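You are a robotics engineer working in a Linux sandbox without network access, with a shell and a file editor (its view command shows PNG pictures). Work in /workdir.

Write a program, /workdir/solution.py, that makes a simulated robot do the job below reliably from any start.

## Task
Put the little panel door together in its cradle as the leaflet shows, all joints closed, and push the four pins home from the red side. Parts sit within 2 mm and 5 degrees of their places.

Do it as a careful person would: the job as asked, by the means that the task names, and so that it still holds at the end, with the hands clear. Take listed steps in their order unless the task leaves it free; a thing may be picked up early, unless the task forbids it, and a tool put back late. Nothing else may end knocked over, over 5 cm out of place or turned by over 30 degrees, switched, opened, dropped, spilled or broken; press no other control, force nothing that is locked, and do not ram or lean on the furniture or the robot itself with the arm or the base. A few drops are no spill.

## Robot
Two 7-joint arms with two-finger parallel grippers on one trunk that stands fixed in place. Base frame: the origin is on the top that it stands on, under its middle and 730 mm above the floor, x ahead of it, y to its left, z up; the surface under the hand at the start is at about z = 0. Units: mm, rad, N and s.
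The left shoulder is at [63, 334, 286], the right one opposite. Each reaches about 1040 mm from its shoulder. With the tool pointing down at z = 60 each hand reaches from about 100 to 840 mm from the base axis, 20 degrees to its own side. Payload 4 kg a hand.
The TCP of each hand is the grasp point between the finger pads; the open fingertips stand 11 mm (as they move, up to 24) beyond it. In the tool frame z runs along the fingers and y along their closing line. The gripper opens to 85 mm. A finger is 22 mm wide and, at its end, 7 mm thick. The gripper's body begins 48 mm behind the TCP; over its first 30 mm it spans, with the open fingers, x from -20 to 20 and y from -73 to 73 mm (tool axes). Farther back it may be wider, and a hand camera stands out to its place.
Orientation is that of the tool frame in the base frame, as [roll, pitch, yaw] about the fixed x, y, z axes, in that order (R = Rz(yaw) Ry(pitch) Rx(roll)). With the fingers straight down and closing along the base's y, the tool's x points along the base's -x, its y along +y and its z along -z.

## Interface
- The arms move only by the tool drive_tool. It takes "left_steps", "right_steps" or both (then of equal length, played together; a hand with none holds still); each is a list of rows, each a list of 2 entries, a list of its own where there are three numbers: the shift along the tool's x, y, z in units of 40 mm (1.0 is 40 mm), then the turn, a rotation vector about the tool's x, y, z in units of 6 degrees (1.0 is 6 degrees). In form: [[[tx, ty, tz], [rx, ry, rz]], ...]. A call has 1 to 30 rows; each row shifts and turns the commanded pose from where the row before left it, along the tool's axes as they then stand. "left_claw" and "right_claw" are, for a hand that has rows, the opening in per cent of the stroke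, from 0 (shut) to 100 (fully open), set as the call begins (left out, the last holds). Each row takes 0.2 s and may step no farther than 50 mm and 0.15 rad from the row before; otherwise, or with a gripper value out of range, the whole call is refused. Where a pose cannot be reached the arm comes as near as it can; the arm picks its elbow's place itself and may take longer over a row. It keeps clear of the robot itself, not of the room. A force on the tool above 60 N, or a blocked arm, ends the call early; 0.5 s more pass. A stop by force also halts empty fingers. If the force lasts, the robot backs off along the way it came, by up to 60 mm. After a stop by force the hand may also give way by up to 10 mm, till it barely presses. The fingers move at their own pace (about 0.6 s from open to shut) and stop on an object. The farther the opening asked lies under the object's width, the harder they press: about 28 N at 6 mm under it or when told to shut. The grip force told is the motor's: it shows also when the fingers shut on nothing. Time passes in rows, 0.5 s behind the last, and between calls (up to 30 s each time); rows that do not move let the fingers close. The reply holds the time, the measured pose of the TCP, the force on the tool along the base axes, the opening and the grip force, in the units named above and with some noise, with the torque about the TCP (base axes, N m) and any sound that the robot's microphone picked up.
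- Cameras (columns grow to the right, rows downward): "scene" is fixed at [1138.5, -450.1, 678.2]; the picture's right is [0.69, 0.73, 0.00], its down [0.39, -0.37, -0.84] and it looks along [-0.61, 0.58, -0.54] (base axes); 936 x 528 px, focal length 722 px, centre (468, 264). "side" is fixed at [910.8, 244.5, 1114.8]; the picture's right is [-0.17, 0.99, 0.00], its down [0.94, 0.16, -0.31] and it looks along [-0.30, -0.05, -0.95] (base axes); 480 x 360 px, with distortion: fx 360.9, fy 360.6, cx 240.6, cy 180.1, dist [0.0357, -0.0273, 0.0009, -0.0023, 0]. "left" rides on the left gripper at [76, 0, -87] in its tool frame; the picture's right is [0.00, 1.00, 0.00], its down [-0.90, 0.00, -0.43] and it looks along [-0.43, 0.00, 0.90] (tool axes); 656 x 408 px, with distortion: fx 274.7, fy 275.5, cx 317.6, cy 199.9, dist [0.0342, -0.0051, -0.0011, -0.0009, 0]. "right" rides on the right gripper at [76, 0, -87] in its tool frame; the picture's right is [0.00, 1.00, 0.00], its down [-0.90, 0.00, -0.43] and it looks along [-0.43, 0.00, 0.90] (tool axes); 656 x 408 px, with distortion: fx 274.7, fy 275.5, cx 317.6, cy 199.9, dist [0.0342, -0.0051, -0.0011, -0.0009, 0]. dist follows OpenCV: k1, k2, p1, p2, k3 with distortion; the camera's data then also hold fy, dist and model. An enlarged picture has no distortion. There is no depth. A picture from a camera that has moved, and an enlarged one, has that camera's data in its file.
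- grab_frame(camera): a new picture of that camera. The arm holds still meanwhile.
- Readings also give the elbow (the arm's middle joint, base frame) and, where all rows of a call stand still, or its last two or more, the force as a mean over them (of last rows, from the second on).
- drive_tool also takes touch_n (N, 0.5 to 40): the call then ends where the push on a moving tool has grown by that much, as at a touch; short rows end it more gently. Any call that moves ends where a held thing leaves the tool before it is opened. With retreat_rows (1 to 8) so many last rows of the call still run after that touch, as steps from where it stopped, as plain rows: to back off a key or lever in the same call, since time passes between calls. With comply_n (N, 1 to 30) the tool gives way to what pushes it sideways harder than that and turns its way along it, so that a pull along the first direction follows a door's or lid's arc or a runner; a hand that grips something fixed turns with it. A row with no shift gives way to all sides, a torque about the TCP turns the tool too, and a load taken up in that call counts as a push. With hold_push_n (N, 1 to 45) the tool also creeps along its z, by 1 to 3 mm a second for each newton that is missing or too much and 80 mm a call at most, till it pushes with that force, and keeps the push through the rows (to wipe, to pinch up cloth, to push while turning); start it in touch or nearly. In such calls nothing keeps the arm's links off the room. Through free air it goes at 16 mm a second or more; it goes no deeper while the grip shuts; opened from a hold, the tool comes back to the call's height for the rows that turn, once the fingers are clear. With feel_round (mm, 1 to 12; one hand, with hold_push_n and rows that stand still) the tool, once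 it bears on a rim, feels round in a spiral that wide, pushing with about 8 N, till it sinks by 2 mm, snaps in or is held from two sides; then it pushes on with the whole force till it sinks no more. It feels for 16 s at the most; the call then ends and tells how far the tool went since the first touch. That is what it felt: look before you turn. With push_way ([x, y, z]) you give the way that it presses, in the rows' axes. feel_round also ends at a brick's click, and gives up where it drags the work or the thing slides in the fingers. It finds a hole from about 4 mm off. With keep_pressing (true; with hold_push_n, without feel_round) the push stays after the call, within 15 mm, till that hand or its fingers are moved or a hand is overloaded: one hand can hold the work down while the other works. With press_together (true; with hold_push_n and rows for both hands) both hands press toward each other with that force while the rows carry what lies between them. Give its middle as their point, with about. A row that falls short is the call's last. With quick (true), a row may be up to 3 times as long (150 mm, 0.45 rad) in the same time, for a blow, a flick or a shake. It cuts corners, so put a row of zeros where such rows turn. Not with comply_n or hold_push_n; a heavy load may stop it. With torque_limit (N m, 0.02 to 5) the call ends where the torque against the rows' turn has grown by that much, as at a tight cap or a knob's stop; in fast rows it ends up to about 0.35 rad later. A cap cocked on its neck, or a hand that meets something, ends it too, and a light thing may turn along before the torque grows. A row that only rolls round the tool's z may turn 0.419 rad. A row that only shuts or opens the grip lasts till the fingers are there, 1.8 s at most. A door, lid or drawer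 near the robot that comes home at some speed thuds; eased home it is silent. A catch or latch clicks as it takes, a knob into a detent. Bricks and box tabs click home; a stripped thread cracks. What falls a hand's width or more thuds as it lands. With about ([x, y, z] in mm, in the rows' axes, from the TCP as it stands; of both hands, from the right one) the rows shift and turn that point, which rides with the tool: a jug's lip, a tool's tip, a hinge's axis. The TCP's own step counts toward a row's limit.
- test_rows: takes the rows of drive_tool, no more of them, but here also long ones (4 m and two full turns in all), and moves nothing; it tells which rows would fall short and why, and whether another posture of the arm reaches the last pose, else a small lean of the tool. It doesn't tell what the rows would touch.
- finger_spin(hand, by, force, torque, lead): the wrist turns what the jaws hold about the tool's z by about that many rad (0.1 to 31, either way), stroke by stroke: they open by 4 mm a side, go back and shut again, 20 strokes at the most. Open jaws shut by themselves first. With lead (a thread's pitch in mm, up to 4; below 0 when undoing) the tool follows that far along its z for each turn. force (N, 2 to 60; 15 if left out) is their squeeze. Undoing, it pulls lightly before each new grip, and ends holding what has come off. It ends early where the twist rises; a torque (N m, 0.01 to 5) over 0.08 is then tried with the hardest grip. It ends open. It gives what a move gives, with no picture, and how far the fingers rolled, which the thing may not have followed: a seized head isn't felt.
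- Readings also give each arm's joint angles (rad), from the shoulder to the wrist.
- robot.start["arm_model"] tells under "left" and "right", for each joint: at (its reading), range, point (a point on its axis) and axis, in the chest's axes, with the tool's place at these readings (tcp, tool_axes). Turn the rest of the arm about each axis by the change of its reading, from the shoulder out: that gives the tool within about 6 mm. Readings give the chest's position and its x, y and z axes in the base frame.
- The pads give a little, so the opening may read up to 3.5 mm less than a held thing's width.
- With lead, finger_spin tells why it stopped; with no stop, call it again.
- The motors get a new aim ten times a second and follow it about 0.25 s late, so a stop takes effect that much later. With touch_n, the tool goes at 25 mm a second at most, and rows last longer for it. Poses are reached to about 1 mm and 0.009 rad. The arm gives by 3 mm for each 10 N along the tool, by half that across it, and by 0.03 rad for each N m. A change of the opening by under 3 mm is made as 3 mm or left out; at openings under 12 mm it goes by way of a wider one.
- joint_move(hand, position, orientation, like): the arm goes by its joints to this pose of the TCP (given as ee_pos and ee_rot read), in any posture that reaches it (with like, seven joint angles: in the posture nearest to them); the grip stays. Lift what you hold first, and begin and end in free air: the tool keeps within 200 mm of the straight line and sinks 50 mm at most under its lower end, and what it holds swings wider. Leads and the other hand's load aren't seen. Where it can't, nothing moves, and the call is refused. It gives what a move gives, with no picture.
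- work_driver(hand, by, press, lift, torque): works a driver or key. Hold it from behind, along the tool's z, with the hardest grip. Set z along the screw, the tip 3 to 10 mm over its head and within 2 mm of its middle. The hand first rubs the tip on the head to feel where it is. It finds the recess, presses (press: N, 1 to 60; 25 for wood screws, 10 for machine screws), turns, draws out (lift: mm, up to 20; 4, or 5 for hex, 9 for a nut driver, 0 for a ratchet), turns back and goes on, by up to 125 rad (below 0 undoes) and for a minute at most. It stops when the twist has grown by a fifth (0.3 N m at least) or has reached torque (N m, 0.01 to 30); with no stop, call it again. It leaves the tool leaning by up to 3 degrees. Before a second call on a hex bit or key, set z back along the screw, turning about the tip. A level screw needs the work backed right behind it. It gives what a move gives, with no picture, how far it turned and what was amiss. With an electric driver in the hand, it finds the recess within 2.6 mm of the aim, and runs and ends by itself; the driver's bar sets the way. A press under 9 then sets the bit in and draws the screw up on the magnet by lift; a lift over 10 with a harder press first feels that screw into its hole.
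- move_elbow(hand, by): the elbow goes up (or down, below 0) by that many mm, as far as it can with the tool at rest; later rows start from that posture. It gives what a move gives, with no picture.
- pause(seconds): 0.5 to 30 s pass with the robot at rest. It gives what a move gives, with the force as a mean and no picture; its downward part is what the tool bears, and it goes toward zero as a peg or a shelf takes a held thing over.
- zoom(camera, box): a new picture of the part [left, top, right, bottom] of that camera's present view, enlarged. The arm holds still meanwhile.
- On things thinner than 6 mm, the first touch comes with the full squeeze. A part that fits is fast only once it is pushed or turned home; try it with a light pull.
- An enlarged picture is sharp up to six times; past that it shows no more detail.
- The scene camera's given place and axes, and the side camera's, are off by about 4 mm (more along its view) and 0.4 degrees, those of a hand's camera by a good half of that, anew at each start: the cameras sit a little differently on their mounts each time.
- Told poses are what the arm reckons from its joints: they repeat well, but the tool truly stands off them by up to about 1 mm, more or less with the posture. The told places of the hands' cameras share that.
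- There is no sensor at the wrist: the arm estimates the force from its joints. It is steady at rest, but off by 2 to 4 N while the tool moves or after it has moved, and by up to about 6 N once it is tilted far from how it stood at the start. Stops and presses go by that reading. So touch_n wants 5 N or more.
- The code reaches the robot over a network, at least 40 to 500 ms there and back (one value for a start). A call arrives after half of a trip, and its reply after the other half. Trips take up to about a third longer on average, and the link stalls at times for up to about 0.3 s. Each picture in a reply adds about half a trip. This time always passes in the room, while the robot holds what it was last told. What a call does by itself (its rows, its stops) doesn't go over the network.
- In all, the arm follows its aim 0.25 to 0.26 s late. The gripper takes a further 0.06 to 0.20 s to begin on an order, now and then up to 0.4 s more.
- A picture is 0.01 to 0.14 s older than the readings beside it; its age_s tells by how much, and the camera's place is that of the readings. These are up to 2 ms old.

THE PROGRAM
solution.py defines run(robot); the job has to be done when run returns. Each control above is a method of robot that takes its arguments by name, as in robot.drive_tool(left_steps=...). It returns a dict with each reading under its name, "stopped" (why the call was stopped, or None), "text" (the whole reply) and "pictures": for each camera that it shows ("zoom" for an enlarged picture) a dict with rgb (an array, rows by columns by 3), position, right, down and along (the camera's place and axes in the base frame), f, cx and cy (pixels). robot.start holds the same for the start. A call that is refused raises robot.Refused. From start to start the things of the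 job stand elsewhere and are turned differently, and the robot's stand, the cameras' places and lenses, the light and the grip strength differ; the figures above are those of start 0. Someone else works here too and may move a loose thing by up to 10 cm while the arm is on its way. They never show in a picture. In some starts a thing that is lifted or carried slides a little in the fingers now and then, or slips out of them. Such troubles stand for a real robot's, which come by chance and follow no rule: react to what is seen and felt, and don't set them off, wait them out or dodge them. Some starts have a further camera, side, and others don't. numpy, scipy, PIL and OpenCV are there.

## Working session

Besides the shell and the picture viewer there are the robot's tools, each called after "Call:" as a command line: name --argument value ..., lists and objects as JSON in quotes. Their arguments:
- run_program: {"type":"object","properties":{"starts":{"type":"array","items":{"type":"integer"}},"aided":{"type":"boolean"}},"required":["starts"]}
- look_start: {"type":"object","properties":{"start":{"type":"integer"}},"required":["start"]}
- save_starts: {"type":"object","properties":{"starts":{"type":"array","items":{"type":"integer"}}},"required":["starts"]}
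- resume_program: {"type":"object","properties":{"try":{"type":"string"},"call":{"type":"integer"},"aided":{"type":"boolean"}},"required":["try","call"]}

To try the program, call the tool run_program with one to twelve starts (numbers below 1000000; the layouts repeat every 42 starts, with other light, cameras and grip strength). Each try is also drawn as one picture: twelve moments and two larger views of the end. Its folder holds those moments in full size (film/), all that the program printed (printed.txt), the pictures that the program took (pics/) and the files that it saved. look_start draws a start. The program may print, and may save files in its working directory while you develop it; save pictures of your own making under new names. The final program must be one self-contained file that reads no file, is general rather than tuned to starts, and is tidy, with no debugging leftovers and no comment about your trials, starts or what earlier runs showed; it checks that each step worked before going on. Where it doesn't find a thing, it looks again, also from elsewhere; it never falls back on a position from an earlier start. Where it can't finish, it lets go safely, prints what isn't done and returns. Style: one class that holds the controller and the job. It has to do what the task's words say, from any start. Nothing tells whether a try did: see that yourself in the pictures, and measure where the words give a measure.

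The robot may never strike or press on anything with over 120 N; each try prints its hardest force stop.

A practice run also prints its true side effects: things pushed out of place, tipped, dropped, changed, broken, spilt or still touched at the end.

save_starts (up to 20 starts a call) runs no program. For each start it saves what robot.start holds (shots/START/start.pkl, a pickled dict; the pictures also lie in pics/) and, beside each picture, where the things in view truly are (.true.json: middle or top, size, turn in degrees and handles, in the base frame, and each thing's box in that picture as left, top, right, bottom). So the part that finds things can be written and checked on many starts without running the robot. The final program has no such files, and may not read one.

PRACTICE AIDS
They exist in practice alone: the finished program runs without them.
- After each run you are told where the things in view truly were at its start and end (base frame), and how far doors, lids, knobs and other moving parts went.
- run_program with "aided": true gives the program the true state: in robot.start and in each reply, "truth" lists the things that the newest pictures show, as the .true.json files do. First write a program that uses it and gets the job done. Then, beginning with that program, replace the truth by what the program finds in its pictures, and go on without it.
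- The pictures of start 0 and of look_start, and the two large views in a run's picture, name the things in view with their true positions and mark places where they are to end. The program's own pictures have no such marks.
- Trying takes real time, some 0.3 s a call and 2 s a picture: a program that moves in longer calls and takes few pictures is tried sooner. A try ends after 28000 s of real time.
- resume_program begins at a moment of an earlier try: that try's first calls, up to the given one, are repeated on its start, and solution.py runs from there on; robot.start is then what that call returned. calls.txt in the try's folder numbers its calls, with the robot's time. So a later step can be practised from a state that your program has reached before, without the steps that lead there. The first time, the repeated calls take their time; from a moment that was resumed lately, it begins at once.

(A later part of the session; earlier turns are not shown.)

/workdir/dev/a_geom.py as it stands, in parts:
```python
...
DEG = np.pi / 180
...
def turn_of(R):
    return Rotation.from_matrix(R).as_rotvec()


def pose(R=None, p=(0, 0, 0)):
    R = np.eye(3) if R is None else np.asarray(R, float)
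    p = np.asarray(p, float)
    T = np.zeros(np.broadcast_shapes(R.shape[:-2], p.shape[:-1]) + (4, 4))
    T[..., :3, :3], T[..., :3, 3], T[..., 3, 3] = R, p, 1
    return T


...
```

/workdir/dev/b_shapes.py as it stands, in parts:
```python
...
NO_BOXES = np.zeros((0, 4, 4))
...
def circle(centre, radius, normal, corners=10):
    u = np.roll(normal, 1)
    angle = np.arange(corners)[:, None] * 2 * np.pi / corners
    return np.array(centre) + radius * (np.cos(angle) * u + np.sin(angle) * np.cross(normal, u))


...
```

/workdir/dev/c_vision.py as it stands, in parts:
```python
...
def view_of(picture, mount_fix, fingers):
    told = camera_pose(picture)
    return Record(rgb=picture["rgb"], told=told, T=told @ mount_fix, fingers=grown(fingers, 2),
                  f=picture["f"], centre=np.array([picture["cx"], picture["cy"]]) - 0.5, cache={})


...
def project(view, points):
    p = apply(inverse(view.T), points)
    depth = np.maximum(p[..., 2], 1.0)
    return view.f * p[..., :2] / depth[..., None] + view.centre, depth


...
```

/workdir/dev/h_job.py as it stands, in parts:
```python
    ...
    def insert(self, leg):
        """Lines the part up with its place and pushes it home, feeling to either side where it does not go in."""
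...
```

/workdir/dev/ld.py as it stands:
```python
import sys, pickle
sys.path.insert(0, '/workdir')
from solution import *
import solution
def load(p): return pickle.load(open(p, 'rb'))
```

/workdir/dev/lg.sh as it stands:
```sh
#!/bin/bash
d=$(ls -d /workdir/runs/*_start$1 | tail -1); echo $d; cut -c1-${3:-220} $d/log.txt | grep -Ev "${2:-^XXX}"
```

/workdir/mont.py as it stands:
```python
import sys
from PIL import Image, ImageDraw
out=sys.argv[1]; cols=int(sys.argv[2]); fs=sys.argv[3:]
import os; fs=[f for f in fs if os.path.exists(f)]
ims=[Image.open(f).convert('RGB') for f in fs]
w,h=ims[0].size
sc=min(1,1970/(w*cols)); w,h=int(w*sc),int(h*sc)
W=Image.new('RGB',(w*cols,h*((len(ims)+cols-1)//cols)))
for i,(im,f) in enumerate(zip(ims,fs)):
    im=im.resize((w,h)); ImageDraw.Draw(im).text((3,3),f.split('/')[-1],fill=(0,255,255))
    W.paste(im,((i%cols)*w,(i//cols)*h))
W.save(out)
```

View /tmp/m.jpg

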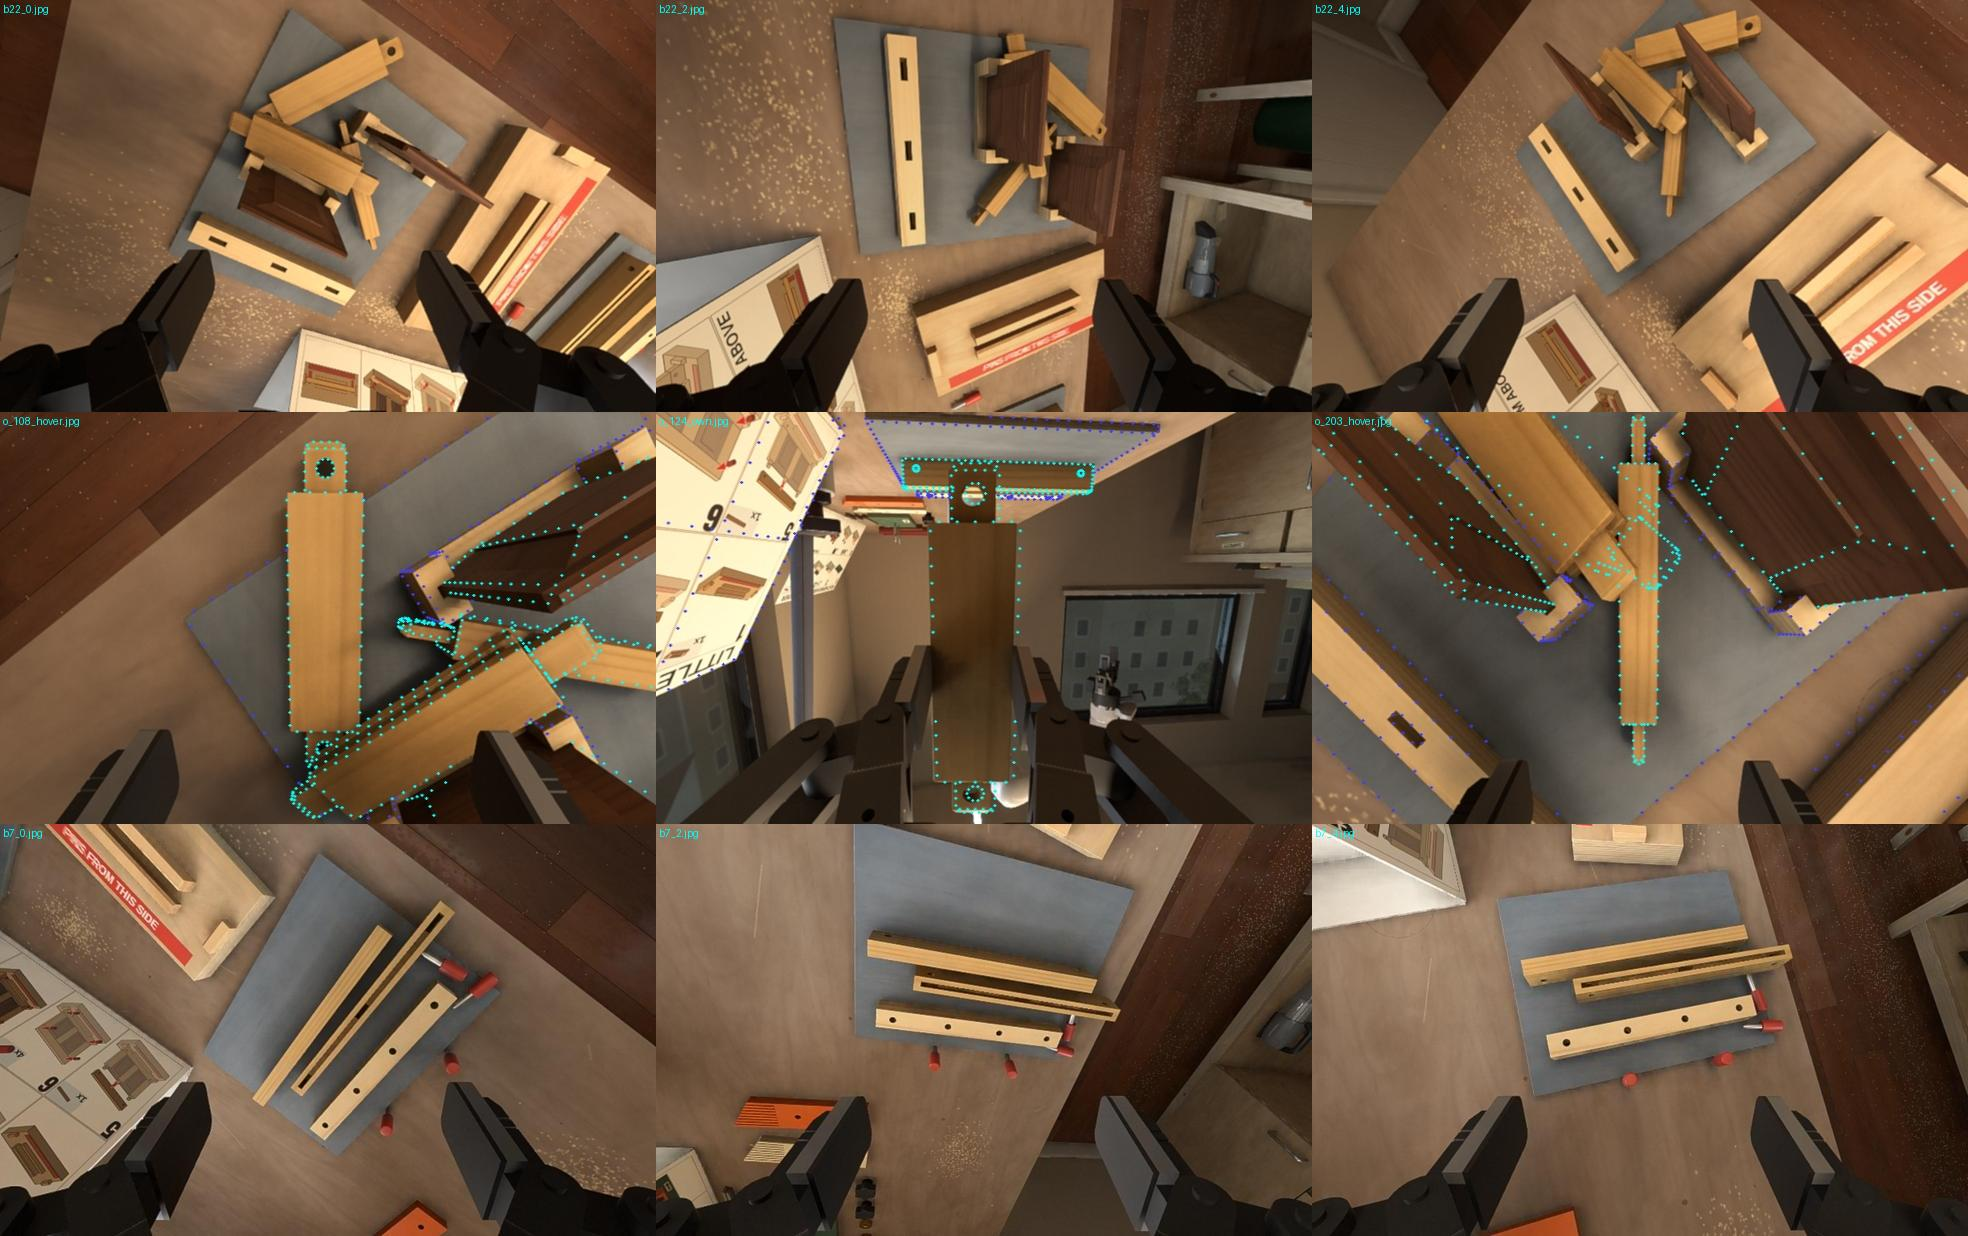

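```bash
cd /workdir && d=runs/014_start2; sed -n 133,138p $d/calls.txt; ls $d/film $d | head -30 | tr '\n' ' '; python3 - <<'E'
import sys; sys.path.insert(0,'/workdir/dev')
from ld import *
ck=load('/workdir/runs/014_start2/ck_136.pkl')
for t in ck['things']: print(t.kind,t.T[:3,3],turn_of(t.T[:3,:3])/DEG)
print(ck['failed'])
E
cat dev/p1.py; python3 mont.py /tmp/m.jpg 2 $d/pics/000_scene.png $d/film/08*.png $d/film/09*.png $d/film/10*.png
```

```text
133 261.3 s zoom
134 264.1 s joint_move
135 271.3 s joint_move
136 272.8 s joint_move
137 276.9 s joint_move
138 280.6 s joint_move
runs/014_start2: board_032.pkl board_052.pkl calls.txt ck_100.pkl ck_133.pkl ck_136.pkl ck_149.pkl ck_69.pkl film film.png hover_073.pkl hover_104.pkl hover_141.pkl log.txt o_073_hover.jpg o_085_far.jpg o_085_own.jpg o_088_far.jpg o_088_own.jpg o_096_far.jpg o_096_own.jpg o_100_far.jpg o_100_own.jpg o_104_hover.jpg o_118_far.jpg o_118_own.jpg o_121_far.jpg o_121_own.jpg o_129_far.jpg cradle [454.37  11.92  -0.88] [ -0.02   0.18 -71.96]
leaflet [233.85 224.87   0.95] [-0.29 -0.08 42.67]
rail board [658.46 236.75   0.75] [ 0.15  0.21 48.87]
stile board [ 247.11 -206.31    0.  ] [ 0.07  0.05 40.72]
stile [454.45  11.32  57.19] [ -0.19   0.3  -72.  ]
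stile [ 258.79 -196.75   26.93] [ -75.02 -163.46    0.41]
pin [ 164.01 -165.16   17.01] [85.83 31.85 36.09]
pin [ 160.92 -291.14   14.5 ] [  33.95  -97.92 -115.36]
pin [ 191.94 -221.69   15.67] [83.13 31.52 33.83]
pin [ 332.69 -119.49   15.04] [ 44.58 -88.25 -99.51]
panel [688.51 263.73  78.4 ] [ 0.54  0.37 48.83]
panel [707.83 141.79  79.77] [ 0.   -0.33 49.13]
centre rail [454.9   11.29 134.19] [ -0.19   0.3  -72.  ]
end rail [623.31 191.05  18.93] [ 67.32 -71.93 -71.91]
end rail [465.9  344.39  10.82] [86.6  21.86 22.14]
{'left': [array([[  0.23,  -0.88,   0.41, 449.4 ],
       [ -0.42,  -0.47,  -0.77, 375.29],
       [  0.88,   0.  ,  -0.48,  24.32],
       [  0.  ,   0.  ,   0.  ,   1.  ]])], 'right': []}
import sys,pickle,time; sys.path.insert(0,'/workdir')
from solution import *
import solution; solution.log=lambda *a: print(*map(solution._fmt,a)); log=solution.log
def offline(s):
    j=DoorJob(Record(start=pickle.load(open(f'/workdir/shots/{s}/start.pkl','rb'))))
    j.things=[thing(k,T) for w in('rail','stile') for k,T in pickle.load(open(f'/workdir/dev/found_{w}_{s}.pkl','rb'))]
    j.cradle=j.things[0]; j.boards=[t for t in j.things if 'board' in t.kind]; j.unknown_height=45; return j
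def tilt(T): return '%.0f'%(np.arccos(np.clip(-T[2,2],-1,1))/DEG)
if __name__=='__main__':
  for s in map(int,sys.argv[1:]):
    j=offline(s); print('start',s)
    for step in j.steps:
        while places:=[p for p in step if not p.part]:
            t0=time.time(); parts=j.loose_parts()
            if places[0].kind.endswith('rail') and parts:
                rails=[t for t in parts if t.kind.endswith('rail')]
                if not any(t.kind==p.kind for t in rails for p in places) and rails: rails[0].kind=places[0].kind; rails[0].shape=SHAPES[places[0].kind]
            legs=j.plan(places)
            if not legs:
                place=places[0]; part=next((t for t in parts if t.kind==place.kind),None) or thing(place.kind,pose()); log('  NONE',place.name,part.T[:3,3])
                if not among(part,j.things): j.things.append(part)
            else:
                part,place=legs[-1].part,legs[-1].put.place
                log('  ',place.name,*[x for p in legs for x in('|',p.hand[0],np.array(p.terms),'w%d'%p.width,tilt(p.take.tool),tilt(p.put.tool),'ALOFT'*p.put.aloft)],'%.0fs'%(time.time()-t0))
            part.T=j.stop_at(place).T; place.part=part
```

View /tmp/m.jpg

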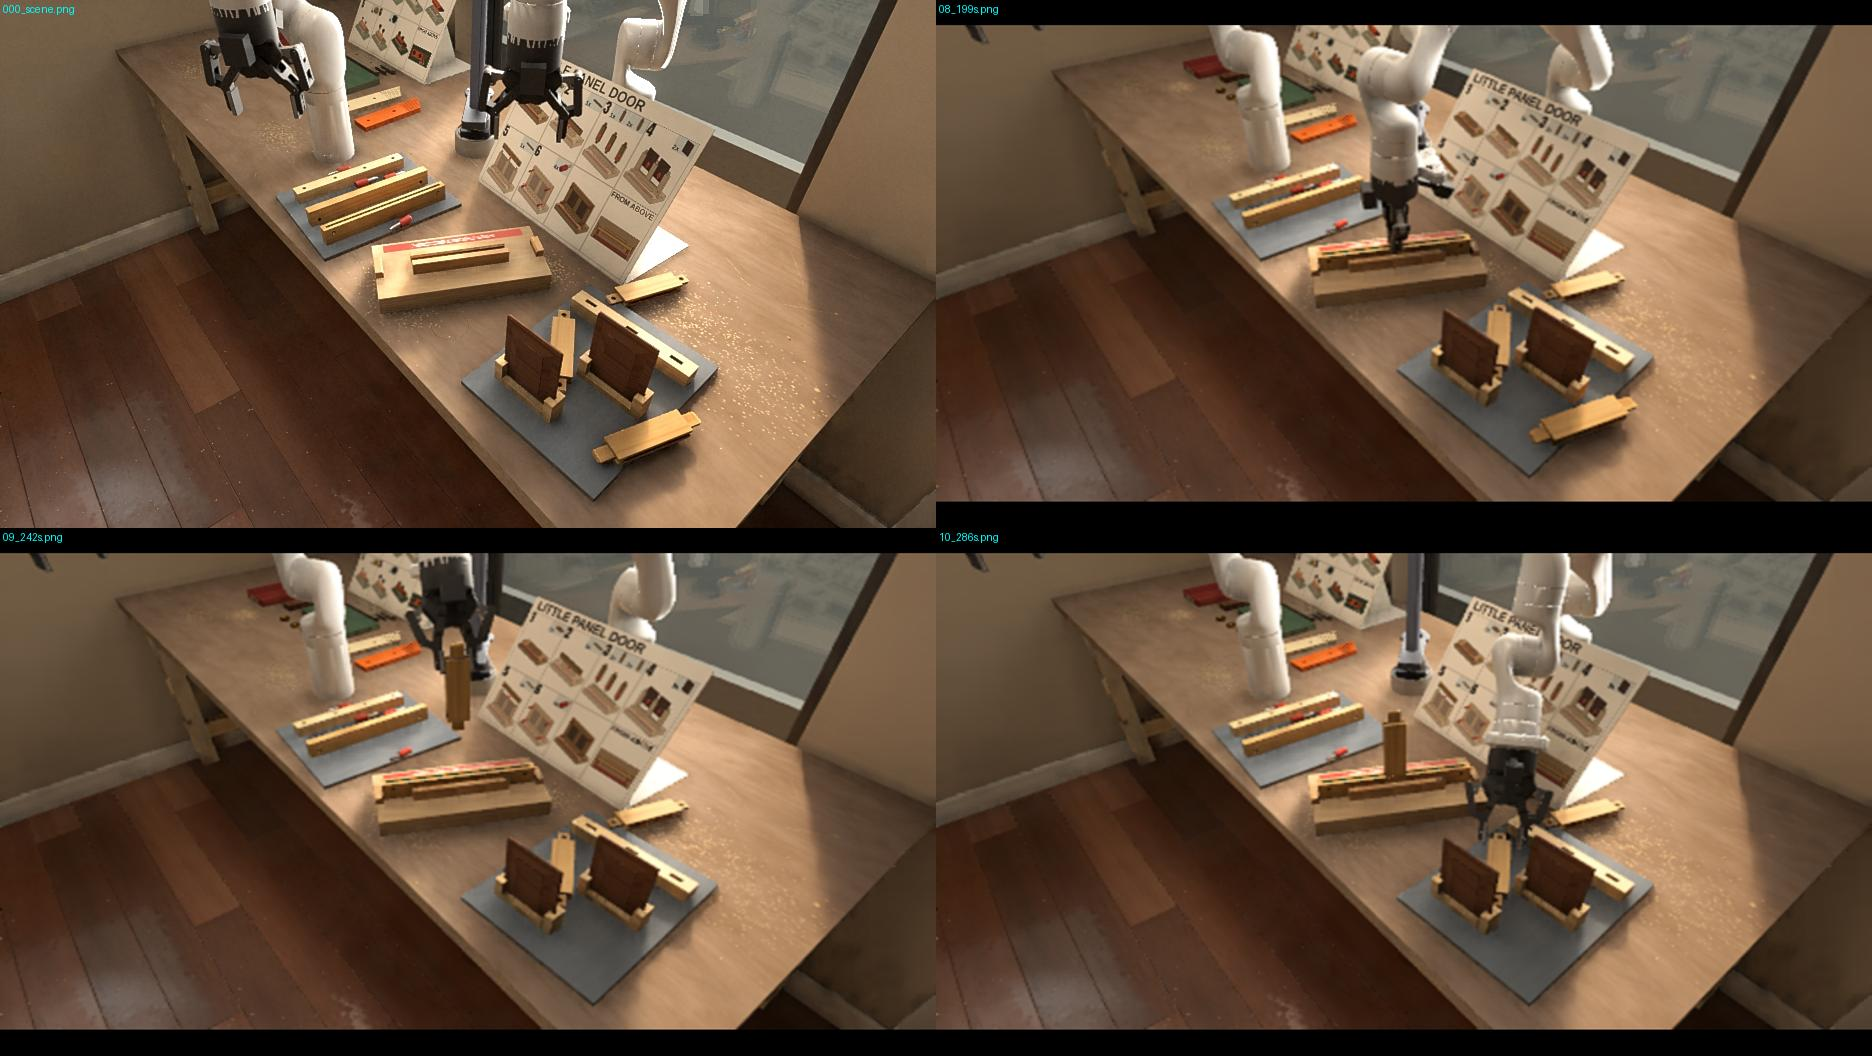

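```bash
cd /workdir && cat lst2.py | head -20; python3 - <<'E'
import sys; sys.path.insert(0,'/workdir/dev')
from ld import *
import json,glob
from PIL import Image
for s in range(28):
    fs=glob.glob(f'/workdir/shots/{s}/**/*.true.json',recursive=True)
    T={}
    for f in fs:
        j=json.load(open(f)); j=j if isinstance(j,list) else j.get('things',j)
        for t in j: T.setdefault(t['name'],t)
    print(s,[(n[:12],[int(v) for v in t.get('centre',t.get('top'))[:2]],t.get('yaw')) for n,t in T.items() if not any(k in n for k in('stile','pin','rail','panel','cradle')) or 'board' in n or 'leaf' in n])
E
```

```text
import json,glob,sys,pickle
for s in map(int,sys.argv[1:]):
    th={}
    for f in sorted(glob.glob(f'shots/{s}/pics/*.true.json')):
        for t in json.load(open(f))['things']:
            th[(t['name'],tuple(t['centre']))]=t
    st=pickle.load(open(f'shots/{s}/start.pkl','rb'))
    out=[]
    for k in sorted(th):
        t=th[k]
        n=t['name']
        sh={'door cradle':'CR','door leaflet':'LF','drawbore pin':'p','oak centre rail':'C','oak end rail':'E','oak stile':'S','raised walnut panel':'W'}.get(n)
        if sh: out.append(f"{sh}({','.join(str(int(c)) for c in t['centre'])}|{int(t['yaw'])}|{t['tilt']})")
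    print(s,' '.join(out))
0 [('orange feath', [316, -310], -179.0), ('black star k', [415, -505], -90.0), ('new featherb', [316, -405], 176.0), ('door leaflet', [257, 215], 94.0)]
1 [('door leaflet', [262, 191], 89.0), ('stile and pi', [558, -119], 85.0), ('rail and pan', [566, 454], 83.0)]
2 [('door leaflet', [236, 230], 43.0), ('rail and pan', [659, 236], 49.0), ('stile and pi', [247, -206], 41.0)]
3 [('door leaflet', [261, 194], 91.0), ('rail and pan', [547, 479], 91.0), ('stile and pi', [539, -161], 92.0)]
4 [('door leaflet', [253, 267], 89.0), ('stile and pi', [550, -125], 90.0), ('rail and pan', [554, 493], 92.0)]
5 [('stile and pi', [500, -175], 90.0), ('orange feath', [266, -460], -179.0), ('rail and pan', [500, 435], 90.0), ('new featherb', [266, -555], 176.0)]
6 [('stile and pi', [555, -87], 84.0), ('rail and pan', [539, 605], 100.0), ('orange feath', [316, -360], -179.0), ('door leaflet', [253, 213], 91.0)]
7 [('orange feath', [316, -410], -179.0), ('door leaflet', [252, 209], 93.0), ('stile and pi', [550, -125], 90.0), ('new featherb', [316, -505], 176.0)]
8 [('door leaflet', [326, 319], 48.0), ('stile and pi', [301, -124], 45.0)]
9 [('door leaflet', [271, 215], 90.0), ('stile and pi', [550, -125], 90.0), ('rail and pan', [569, 430], 97.0)]
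10 [('door leaflet', [261, 235], 92.0), ('rail and pan', [569, 487], 86.0), ('stile and pi', [552, -125], 88.0)]
11 [('rail and pan', [542, 479], 89.0), ('door leaflet', [263, 177], 90.0), ('stile and pi', [555, -147], 87.0)]
12 [('door leaflet', [294, 270], 47.0), ('stile and pi', [227, -218], 50.0), ('rail and pan', [700, 238], 43.0)]
13 [('door leaflet', [254, 221], 85.0), ('rail and pan', [558, 503], 95.0), ('stile and pi', [566, -134], 92.0)]
14 [('door leaflet', [260, 246], 91.0), ('rail and pan', [550, 646], 99.0), ('stile and pi', [567, -36], 88.0), ('orange feath', [316, -310], -179.0)]
15 [('door leaflet', [260, 196], 90.0), ('stile and pi', [544, -118], 93.0), ('orange feath', [316, -410], -179.0), ('rail and pan', [550, 485], 90.0)]
16 [('door leaflet', [262, 117], 90.0), ('stile and pi', [553, -164], 86.0), ('rail and pan', [551, 474], 93.0)]
17 [('stile and pi', [550, -140], 93.0), ('door leaflet', [284, 227], 90.0), ('rail and pan', [570, 499], 85.0), ('orange feath', [316, -410], -179.0)]
18 [('rail and pan', [551, 530], 88.0), ('orange feath', [316, -360], -179.0), ('new featherb', [316, -455], 176.0), ('black star k', [415, -555], -90.0)]
19 [('stile and pi', [539, -142], 94.0), ('orange feath', [316, -410], -179.0), ('new featherb', [316, -505], 176.0), ('door leaflet', [253, 174], 93.0)]
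20 [('door leaflet', [262, 165], 89.0), ('stile and pi', [543, -123], 85.0), ('orange feath', [316, -410], -179.0)]
21 [('door leaflet', [270, 229], 88.0), ('rail and pan', [557, 483], 94.0), ('stile and pi', [547, -142], 86.0)]
22 [('stile and pi', [227, -190], 45.0)]
23 [('rail and pan', [563, 500], 93.0), ('door leaflet', [261, 221], 89.0), ('stile and pi', [551, -150], 96.0)]
24 [('stile and pi', [577, -131], 89.0), ('door leaflet', [256, 175], 87.0), ('orange feath', [316, -410], -179.0)]
25 [('door leaflet', [268, 160], 90.0), ('stile and pi', [560, -126], 86.0), ('rail and pan', [521, 544], 91.0)]
26 [('door leaflet', [263, 110], 84.0), ('stile and pi', [550, -125], 90.0), ('orange feath', [316, -410], -179.0), ('new featherb', [316, -505], 176.0)]
27 [('stile and pi', [545, -88], 85.0), ('door leaflet', [256, 236], 88.0), ('rail and pan', [554, 577], 99.0), ('orange feath', [316, -360], -179.0)]
```

```bash
cd /workdir && cat > /tmp/w.py <<'E'
import sys; sys.path.insert(0,'/workdir/dev')
from ld import *
for s,(lx,ly),yaw in ((2,(236,230),45),(8,(326,319),45),(12,(294,270),45),(22,(250,230),45),(0,(257,215),90),(1,(262,191),90)):
    p=load(f'/workdir/shots/{s}/start.pkl')['pictures']['scene']; v=view_of(p,pose(),NO_BOXES); im=p['rgb'].copy()
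    a=np.array([np.cos(yaw*DEG),np.sin(yaw*DEG),0]); b=np.cross(Z,a)
    for d,c in ((100,(255,0,0)),(200,(0,255,0)),(300,(0,255,255)),(400,(255,0,255))):
        for t in np.arange(-900,1300,20):
            u=project(v,(b*d+a*t)[None])[0][0]; cv2.circle(im,tuple(int(x) for x in u),2,c,-1)
    cv2.imwrite(f'/tmp/w{s:02d}.jpg',im[...,::-1]); print(s,np.dot((lx,ly,0),b))
E
python3 /tmp/w.py; python3 mont.py /tmp/m.jpg 2 /tmp/w02.jpg /tmp/w08.jpg /tmp/w12.jpg /tmp/w22.jpg /tmp/w00.jpg /tmp/w01.jpg
```

```text
2 -4.242640687119257
8 -4.949747468305803
12 -16.9705627484771
22 -14.142135623730917
0 -257.0
1 -262.0
```

View /tmp/m.jpg

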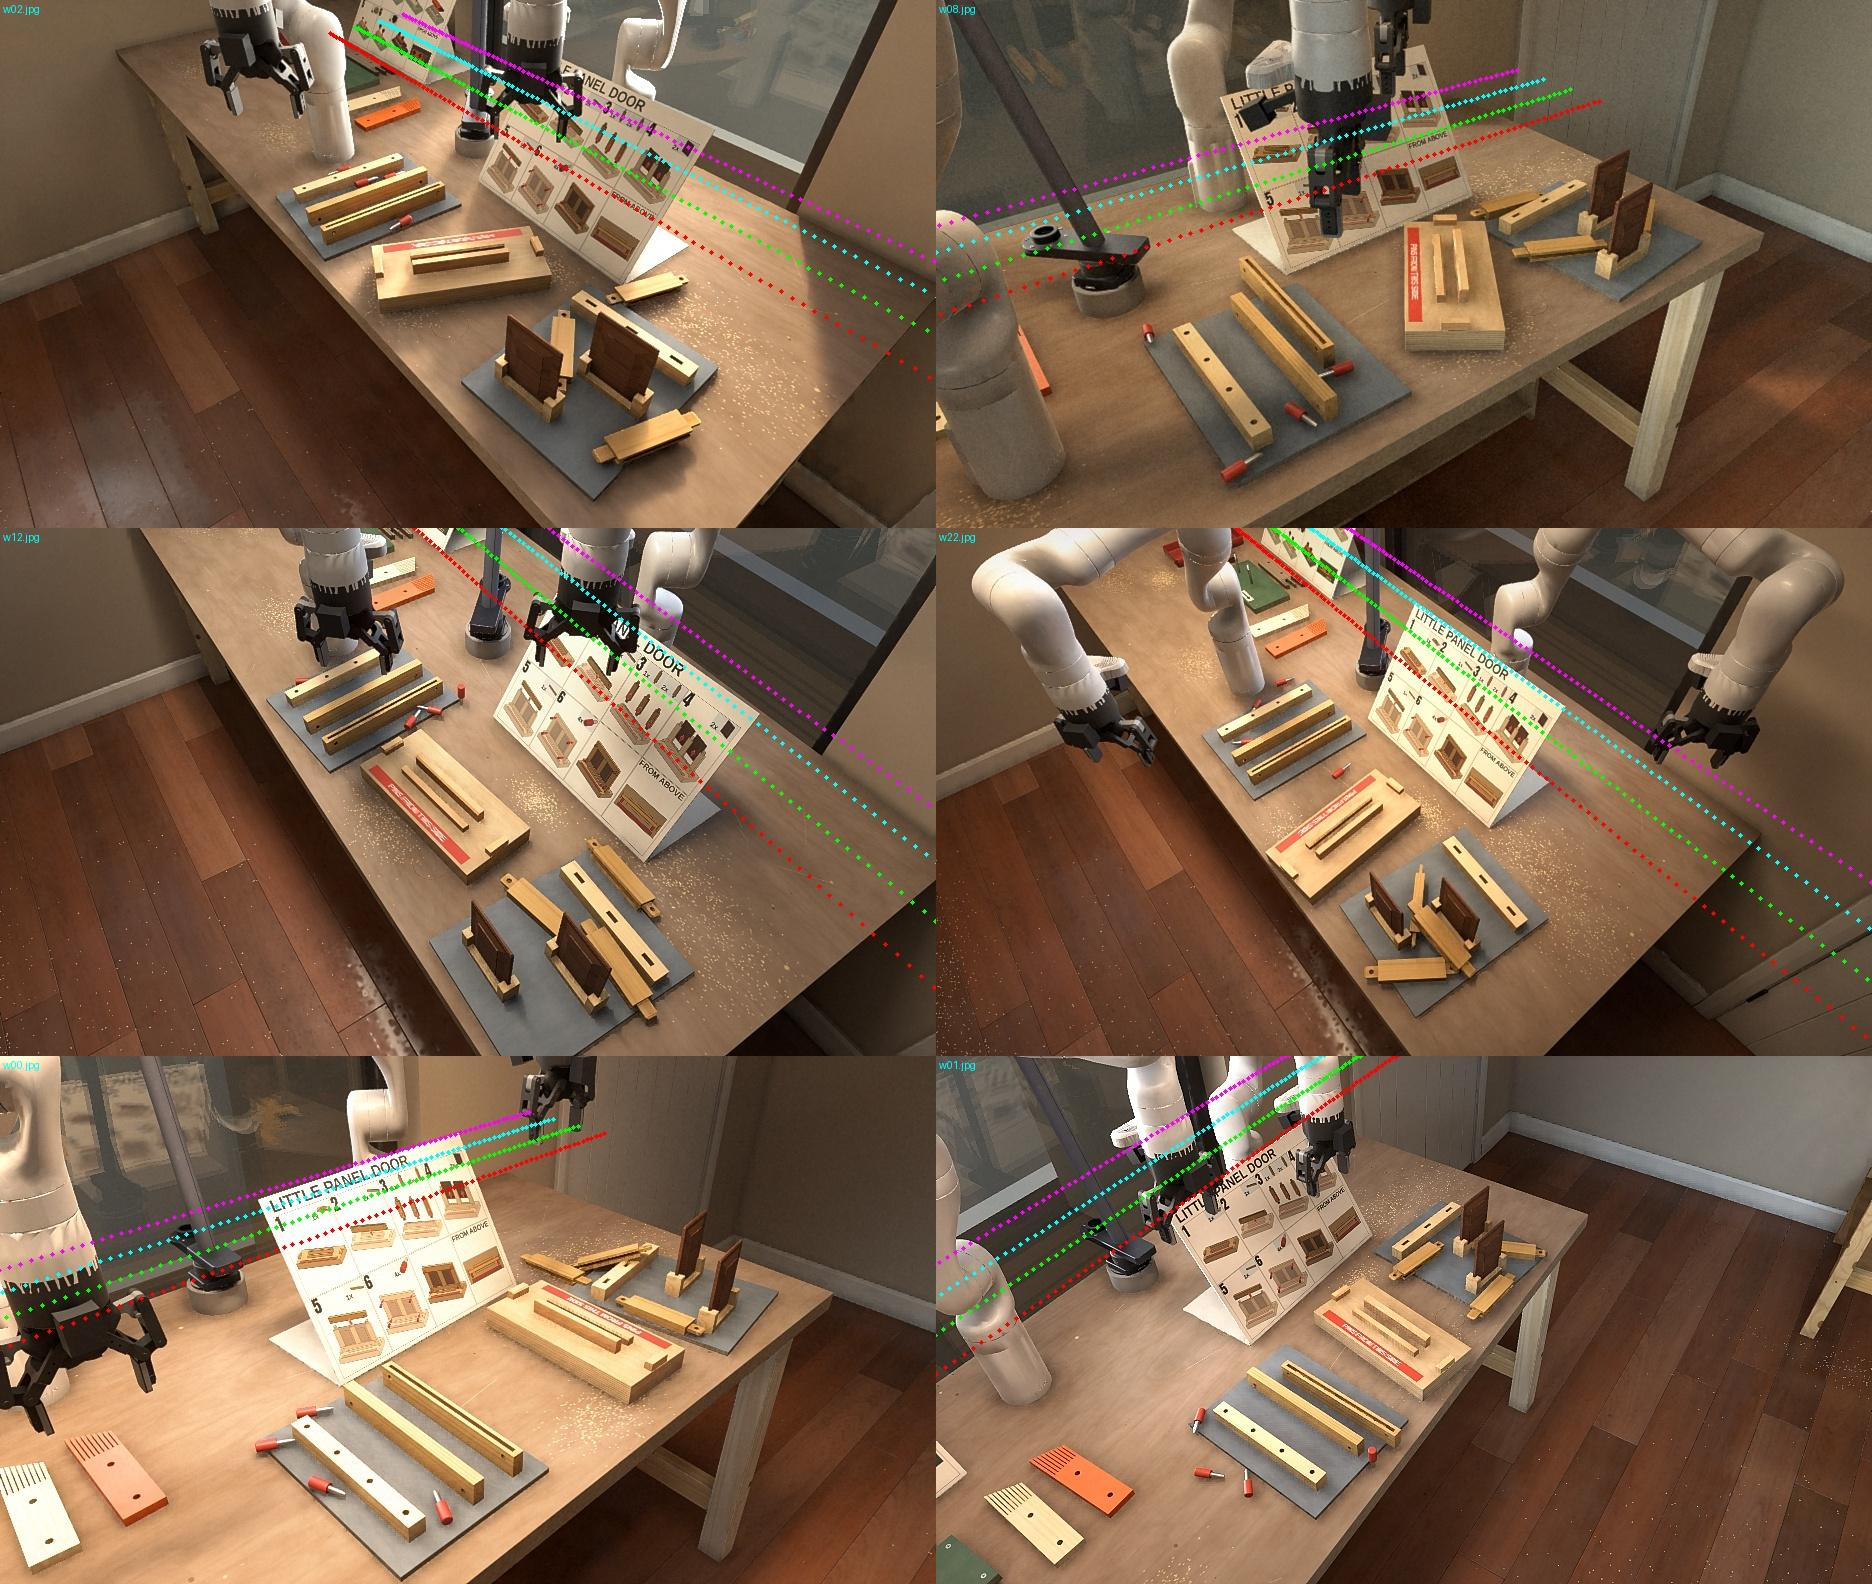

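```bash
cd /workdir && F='TRUTH-OFF|advance|CHECKPOINT|  door|  scene|  part|  room|identify|^ *\['; dev/lg.sh 14 "$F" 170 | awk '$1>=168 && $1<=343' | head -44; dev/lg.sh 6 "$F" 170 | awk '$1>=652 && $1<=1125' | grep -v -E "hover|closed" | head -60
```

```text
168 RESULT centre rail 0.84 0.17 st[0,0,57]/0 ra[0,0,134]/180
168 PLAN first end rail ((left None [0.1 0.2 0.7] 36 [0.1 0.0 -1.0] [-0.0 0.0 -1.0]) (left first end rail [0.1 2.9 0.4] 36 [0.8 0.4 -0.5] [0.5 0.0 -0.9])) 0.80 337.40
172 hover end rail [-0.1 0.0 -0.3][0.1 -0.0 0.0] 0.91 129.07 0.91
179 closed [-0.1 -0.6 1.7][-0.5 -0.2 0.2] 36.10 [-0.9 1.3 0.8]
193 hover end rail [0.4 0.6 -0.1][0.0 -0.1 0.1] 0.87 131.83 0.92
197 closed [0.5 0.1 -0.2][0.1 0.1 0.1] 36.10 [0.0 1.7 -1.6]
200 REFUSED joint_move it found no way there; nothing moved
200 refused left [1.2 0.7 -0.0 1.6 1.1 1.3 -2.3] [0.4 0.3 -0.2 2.1 0.9 0.4 1.9] [484.0 -14.3 248.6] [495.0 163.9 192.7]
204   identity end rail 0.00 0.46
215   misfit -7.00 0.18
219 RESULT first end rail 0.80 0.06 st[0,0,57]/0 ra[0,0,134]/180 ra[-116,1,134]/180
219 PLAN second end rail ((left None [3.0 5.9 0.3] 36 [0.1 -0.2 -1.0] [-0.2 -0.1 -1.0]) (left second end rail [0.1 2.9 1.0] 36 [0.8 0.4 -0.5] [0.5 -0.0 -0.9])) 0.80 437.5
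223 hover end rail [-0.1 -0.3 0.2][0.2 -0.3 0.0] 0.92 128.36 0.87
230 closed [-0.3 -0.1 0.1][-0.4 0.1 -0.0] 36.50 [-0.8 1.6 1.4]
242 hover end rail [-0.1 0.4 -0.1][0.1 -0.1 0.2] 0.89 132.01 0.93
249 closed [-0.4 -0.4 0.3][0.3 -0.3 0.1] 36.10 [1.5 0.0 -2.6]
250 STOPPED drive_tool stopped in row 5 (left hand): the held thing left the tool; the commanded pose is now the measured one
250 FAILED end rail
250 SLIPPED end rail [486.8 -12.2 52.9] 6.10 right_elbow: [106.1, -393.0, 699.1]
252 search right [486.8 -12.2 0.0] Counter({'rail': 1})
267 found end rail [486.8 -13.2 17.8] 0.83 561.12 0.68
272 PLAN second end rail ((left second end rail [1.4 1.5 1.1] 36 [0.8 0.4 -0.5] [0.5 -0.0 -0.9])) 0.80 547.30
279 hover end rail [-0.4 1.6 -0.0][0.1 -0.1 0.1] 0.89 132.07 0.92
286 closed [-0.2 0.9 1.1][0.0 -0.1 -0.1] 36.10 [1.1 0.4 -1.6]
288 STOPPED joint_move stopped (left hand): the held thing left the tool; the commanded pose is now the measured one
288 FAILED end rail
288 SLIPPED end rail [422.9 -21.9 191.7] 0.00 t angles: [-0.325, 0.209, 0.766, 1.374, -0.145, 1.614, 1.6]
290 search right [422.9 -21.9 0.0] Counter({'rail': 1})
303 found end rail [421.6 -29.1 17.8] 0.85 606.71 0.68
307 PLAN second end rail ((left second end rail [1.4 2.2 1.1] 36 [0.8 0.4 -0.5] [0.5 -0.0 -0.9])) 0.80 619.90
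314 hover end rail [-0.2 1.3 -0.0][0.2 -0.2 0.1] 0.89 131.96 0.92
321 closed [0.0 0.6 -0.4][-0.2 -0.3 0.2] 36.10 [-0.1 0.1 -1.8]
327   identity end rail 0.00 0.43
339   misfit -7.00 0.45
343 RESULT second end rail 0.81 0.07 st[0,0,57]/0 ra[118,0,134]/180 ra[0,0,134]/180 ra[-116,1,134]/180
343 PLAN first panel ((left first panel [0.0 0.0 0.0] 13.80 [-0.0 -0.0 -1.0] [-0.0 -0.0 -1.0])) 0.80 677.10
652 RESULT bottom stile 0.88 0.67 st[0,1,57]/0
652 PLAN centre rail ((left centre rail [0.4 0.4 0.0] 36 [-0.1 -0.0 -1.0] [-0.0 0.3 -1.0])) 0.80 924.00
664 FAILED centre rail
664 PLAN centre rail ((left centre rail [0.4 0.4 0.0] 36 [-0.1 -0.0 -1.0] [-0.0 0.3 -1.0])) 0.80 946.90
676 FAILED centre rail
676 PLAN centre rail ((left second end rail [1.3 0.6 0.1] 36 [-0.0 0.7 -0.7] [0.0 -0.7 -0.7])) 0.80 971.40
692   identity end rail 0.00 0.09
703   misfit -7.00 3.36
703 RETRY second end rail
716   misfit -7.00 3.80
716 RETRY second end rail
729   misfit -7.00 4.09
729 RETRY second end rail
742   misfit -7.00 4.40
742 RETRY second end rail
755   misfit -7.00 4.60
755 RETRY second end rail
768   misfit -7.00 5.24
768 RETRY second end rail
771 FAILED end rail
771 PLAN centre rail ((left first end rail [0.0 0.0 1.0] 36 [0.0 -0.7 -0.7] [-0.0 0.7 -0.7])) 0.80 1100.60
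777   identity end rail 0.00 0.00
789   misfit -7.00 0.75
793 RESULT first end rail 0.71 0.73 st[0,1,57]/0 ra[-117,0,134]/0
793 PLAN centre rail ((left centre rail [1.1 1.2 0.0] 36 [-0.0 -0.0 -1.0] [-0.0 0.3 -1.0])) 0.80 1135.10
808   identity centre rail 0.00 0.67
820   misfit -7.00 0.43
824 RESULT centre rail 0.76 0.06 st[0,0,57]/0 ra[-118,1,134]/0 ra[0,0,134]/0
824 PLAN second end rail ((left None [3.0 17.8 1.5] 36 [0.1 -0.5 -0.9] [0.5 -0.1 -0.9]) (right second end rail [1.0 0.7 0.1] 36 [0.3 -0.0 -1.0] [-0.0 1.0 -0.3])) -1.50 11
861 FAILED end rail
861 PLAN second end rail ((right second end rail [0.7 1.5 0.0] 36 [0.3 -0.0 -1.0] [-0.0 1.0 -0.3])) 0.80 1259.30
864 FAILED end rail
864 search left [505.0 19.8 0.0] Counter({'rail': 1})
877 found end rail [522.9 -6.0 17.9] 0.86 631.97 0.56
891 PLAN second end rail ((right second end rail [0.1 1.5 0.1] 36 [0.3 -0.0 -1.0] [-0.0 1.0 -0.3])) 0.80 1321.00
911   identity end rail 0.00 0.08
922   misfit -7.00 0.36
926 RESULT second end rail 0.75 0.27 st[0,1,57]/0 ra[-117,1,134]/0 ra[1,0,134]/0 ra[118,1,134]/0
926 PLAN first panel ((left first panel [0.0 0.0 0.0] 13.80 [0.0 -0.0 -1.0] [-0.0 0.0 -1.0])) 0.80 1374.20
955   misfit -7.00 0.40
959 RESULT first panel 0.72 0.94 st[0,1,57]/0 ra[-117,0,134]/0 ra[1,0,134]/0 ra[118,0,134]/0 pa[-58,1,134]/0
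959 PLAN second panel ((left second panel [0.2 0.0 0.1] 13.80 [-0.0 0.3 -1.0] [0.3 0.0 -1.0])) 0.80 1430.30
986   misfit -7.00 1.69
990 RESULT second panel 0.70 0.97 st[1,1,57]/0 ra[-117,1,133]/0 ra[0,0,134]/0 ra[118,1,135]/0 pa[59,1,134]/0 pa[-59,1,134]/0
990 PLAN top stile ((left top stile [0.0 0.0 0.7] 18 [-0.0 -0.0 -1.0] [-0.0 -0.0 -1.0])) 0.80 1478.60
1014   misfit 14.00 2.01
1018   misfit -7.00 2.67
1018 RETRY top stile
1029   misfit 14.00 0.83
1033   misfit -7.00 2.09
1037 RESULT top stile 0.70 1.58 st[1,1,57]/0 st[1,0,211]/180 ra[-117,0,134]/0 ra[0,0,134]/0 ra[118,0,134]/0 pa[60,0,134]/0 pa[-59,1,134]/0
1037 PLAN first lower pin ((left first lower pin [1.0 1.8 1.5] 15 [0.3 0.1 -1.0] [0.5 0.3 -0.8])) 0.80 1534.50
1061   misfit 14.00 0.47
1066   misfit -2.50 0.23
1070 RESULT first lower pin 0.85 0.39 st[1,1,57]/0 st[2,1,211]/180 pi[-116,-11,63]/92 ra[-116,0,134]/0 ra[1,1,134]/0 ra[118,1,134]/0 pa[60,0,134]/0 pa[-58,1,134]/0
1070 PLAN second lower pin ((right None [0.1 0.8 0.6] 15 [-0.0 0.1 -1.0] [-0.0 -0.0 -1.0]) (right second lower pin [2.2 1.8 0.6] 15 [-0.4 0.3 -0.9] [0.2 0.5 -0.8])) 0.80 
1116   misfit 14.00 0.30
1121   misfit -2.50 0.46
1125 RESULT second lower pin 0.83 0.79 st[1,1,57]/0 st[2,1,211]/180 pi[119,-10,63]/92 pi[-116,-11,63]/92 ra[-116,0,134]/0 ra[1,1,134]/0 ra[118,1,134]/0 pa[60,0,134]/0 pa[
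1125 PLAN first upper pin ((right None [6.0 1.8 0.8] 52 [-0.1 0.0 -1.0] [-0.0 -0.0 -1.0]) (left first upper pin [0.3 0.6 0.4] 15 [-0.0 -0.0 -1.0] [0.3 0.0 -1.0])) 0.80 16
```

```bash
cd /workdir && d=runs/014_start6; awk '($1>=652 && $1<=705) || ($1>=824 && $1<=864)' $d/log.txt | grep -v -E "CHECKPOINT|  scene" | cut -c1-150 | head -70; python3 mont.py /tmp/m.jpg 3 $d/o_65?_hover.jpg $d/o_692_own.jpg $d/o_703_own.jpg $d/o_703_far.jpg $d/s_703*  $d/o_8[2-6]?_hover.jpg
```

```text
652   part [-0.1 -0.0 0.6][0.3 0.0 0.0] ((0.93 166.24) (0.83 144.12))
652 RESULT bottom stile 0.88 0.67 st[0,1,57]/0
652 PLAN centre rail ((left centre rail [0.4 0.4 0.0] 36 [-0.1 -0.0 -1.0] [-0.0 0.3 -1.0])) 0.80 924.00
655 hover centre rail [-0.2 -0.3 -0.5][-0.3 0.2 -0.2] 0.90 117.87 0.22
661     advance True 0.87 [-0.2 -0.1 -1.9] 59.30
662 closed [-0.5 0.6 0.1][0.1 -0.2 0.0] 39.80 [-0.2 0.0 -1.8]
664 FAILED centre rail
664 PLAN centre rail ((left centre rail [0.4 0.4 0.0] 36 [-0.1 -0.0 -1.0] [-0.0 0.3 -1.0])) 0.80 946.90
667 hover centre rail [0.6 0.1 -0.1][0.1 -1.0 -0.6] 0.84 78.90 0.25
673     advance True 0.54 [-1.7 -0.9 -1.8] 59.70
674 closed [0.0 0.1 -0.2][-0.2 0.2 -0.0] 39.80 [-1.7 -0.9 -1.7]
676 FAILED centre rail
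676 PLAN centre rail ((left second end rail [1.3 0.6 0.1] 36 [-0.0 0.7 -0.7] [0.0 -0.7 -0.7])) 0.80 971.40
680 hover end rail [-0.1 1.0 -0.8][0.2 -0.7 0.4] 0.86 97.23 0.77
686     advance True 1.23 [1.3 1.2 -2.7] 58.90
687 closed [-1.1 -0.4 -0.4][-0.0 0.0 0.4] 36.30 [1.5 1.6 -2.3]
688 TRUTH-OFF oak end rail [596.0 521.0 69.0] 179.00 90 51.19
689 TRUTH-OFF oak end rail [440.0 296.0 398.0] -147.00 41 428.34
690 TRUTH-OFF oak end rail [716.0 207.0 187.0] -176.00 1 357.90
691   door [-0.4 -1.2 0.0][-0.0 -0.0 -0.1] (0.85 235.24)
692   part [1.0 0.4 2.9][0.0 -0.1 0.4] ((0.81 82.93) (0.61 84.31))
692   identity end rail 0.00 0.09
692   room 25.00
693 TRUTH-OFF oak end rail [715.0 205.0 160.0] -176.00 0 28.77
693     advance True 0.85 [-0.1 -3.2 -1.9] 36.30
694   door [0.0 0.0 -0.2][-0.0 -0.0 0.0] (0.84 279.51)
695   part [0.5 -0.5 0.0][-0.1 -0.3 0.4] ((0.85 82.48) (0.68 84.45))
699 TRUTH-OFF oak end rail [714.0 205.0 145.0] -177.00 0 15.35
699     advance True 0.40 [0.5 -1.4 -1.6] 36.30
700 TRUTH-OFF oak end rail [714.0 206.0 137.0] -177.00 0 9.97
700     advance True 0.37 [-0.5 -1.5 -2.7] 36.30
701     advance False 10.37 [0.1 -0.8 -1.1] 36.30
702   door [-0.0 -0.0 0.2][0.0 -0.0 0.1] (0.79 343.10)
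703   part [-0.5 1.0 0.2][0.7 0.3 0.1] ((0.84 82.75) (0.61 73.25))
703   misfit -7.00 3.36
703 RETRY second end rail
705 TRUTH-OFF oak end rail [713.0 206.0 164.0] -177.00 0 27.81
824   part [0.1 -0.0 -0.1][-0.0 -0.0 -0.1] ((0.73 90.17) (0.80 62.54))
824 RESULT centre rail 0.76 0.06 st[0,0,57]/0 ra[-118,1,134]/0 ra[0,0,134]/0
824 PLAN second end rail ((left None [3.0 17.8 1.5] 36 [0.1 -0.5 -0.9] [0.5 -0.1 -0.9]) (right second end rail [1.0 0.7 0.1] 36 [0.3 -0.0 -1.0] [-0.0 
828 hover end rail [-0.9 -1.2 -0.0][0.5 -0.0 0.4] 0.93 134.71 0.17
833     advance True 0.78 [-3.6 0.0 -0.7] 43.30
834 closed [-0.3 -0.7 -0.5][-0.1 -0.1 0.1] 35.90 [-2.1 -0.7 -1.7]
835 TRUTH-OFF oak end rail [493.0 645.0 172.0] -165.00 90 154.73
836 TRUTH-OFF oak end rail [487.0 635.0 443.0] -169.00 68 272.11
837 TRUTH-OFF oak end rail [628.0 350.0 307.0] -122.00 70 231.38
838 TRUTH-OFF oak end rail [505.0 19.0 233.0] -96.00 90 203.34
839 TRUTH-OFF oak end rail [505.0 19.0 73.0] -96.00 90 159.84
841 TRUTH-OFF oak end rail [504.0 18.0 59.0] -96.00 90 13.54
842 TRUTH-OFF oak end rail [504.0 17.0 25.0] -96.00 90 32.63
842     advance True 0.97 [-0.2 0.6 -3.3] 35.90
843     advance False 3.40 [-1.4 0.9 -1.9] 35.90
853 hover end rail [-1.5 0.2 0.2][0.1 -0.4 0.1] 0.91 118.29 0.64
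855 TRUTH-OFF oak end rail [521.0 -6.0 18.0] -96.00 90 30.33
859 TRUTH-OFF oak end rail [522.0 -6.0 18.0] -96.00 90 30.87
859     advance False 8.74 [0.9 0.1 1.8] 59.70
859 closed [-2.3 0.7 8.4][-0.2 0.3 -0.0] 59.70 [0.9 0.1 1.8]
861 FAILED end rail
861 PLAN second end rail ((right second end rail [0.7 1.5 0.0] 36 [0.3 -0.0 -1.0] [-0.0 1.0 -0.3])) 0.80 1259.30
864 hover end rail [0.0 0.0 0.0][0.0 0.0 0.0] 0.33 117.59 -0.43
864 FAILED end rail
864 search left [505.0 19.8 0.0] Counter({'rail': 1})
```

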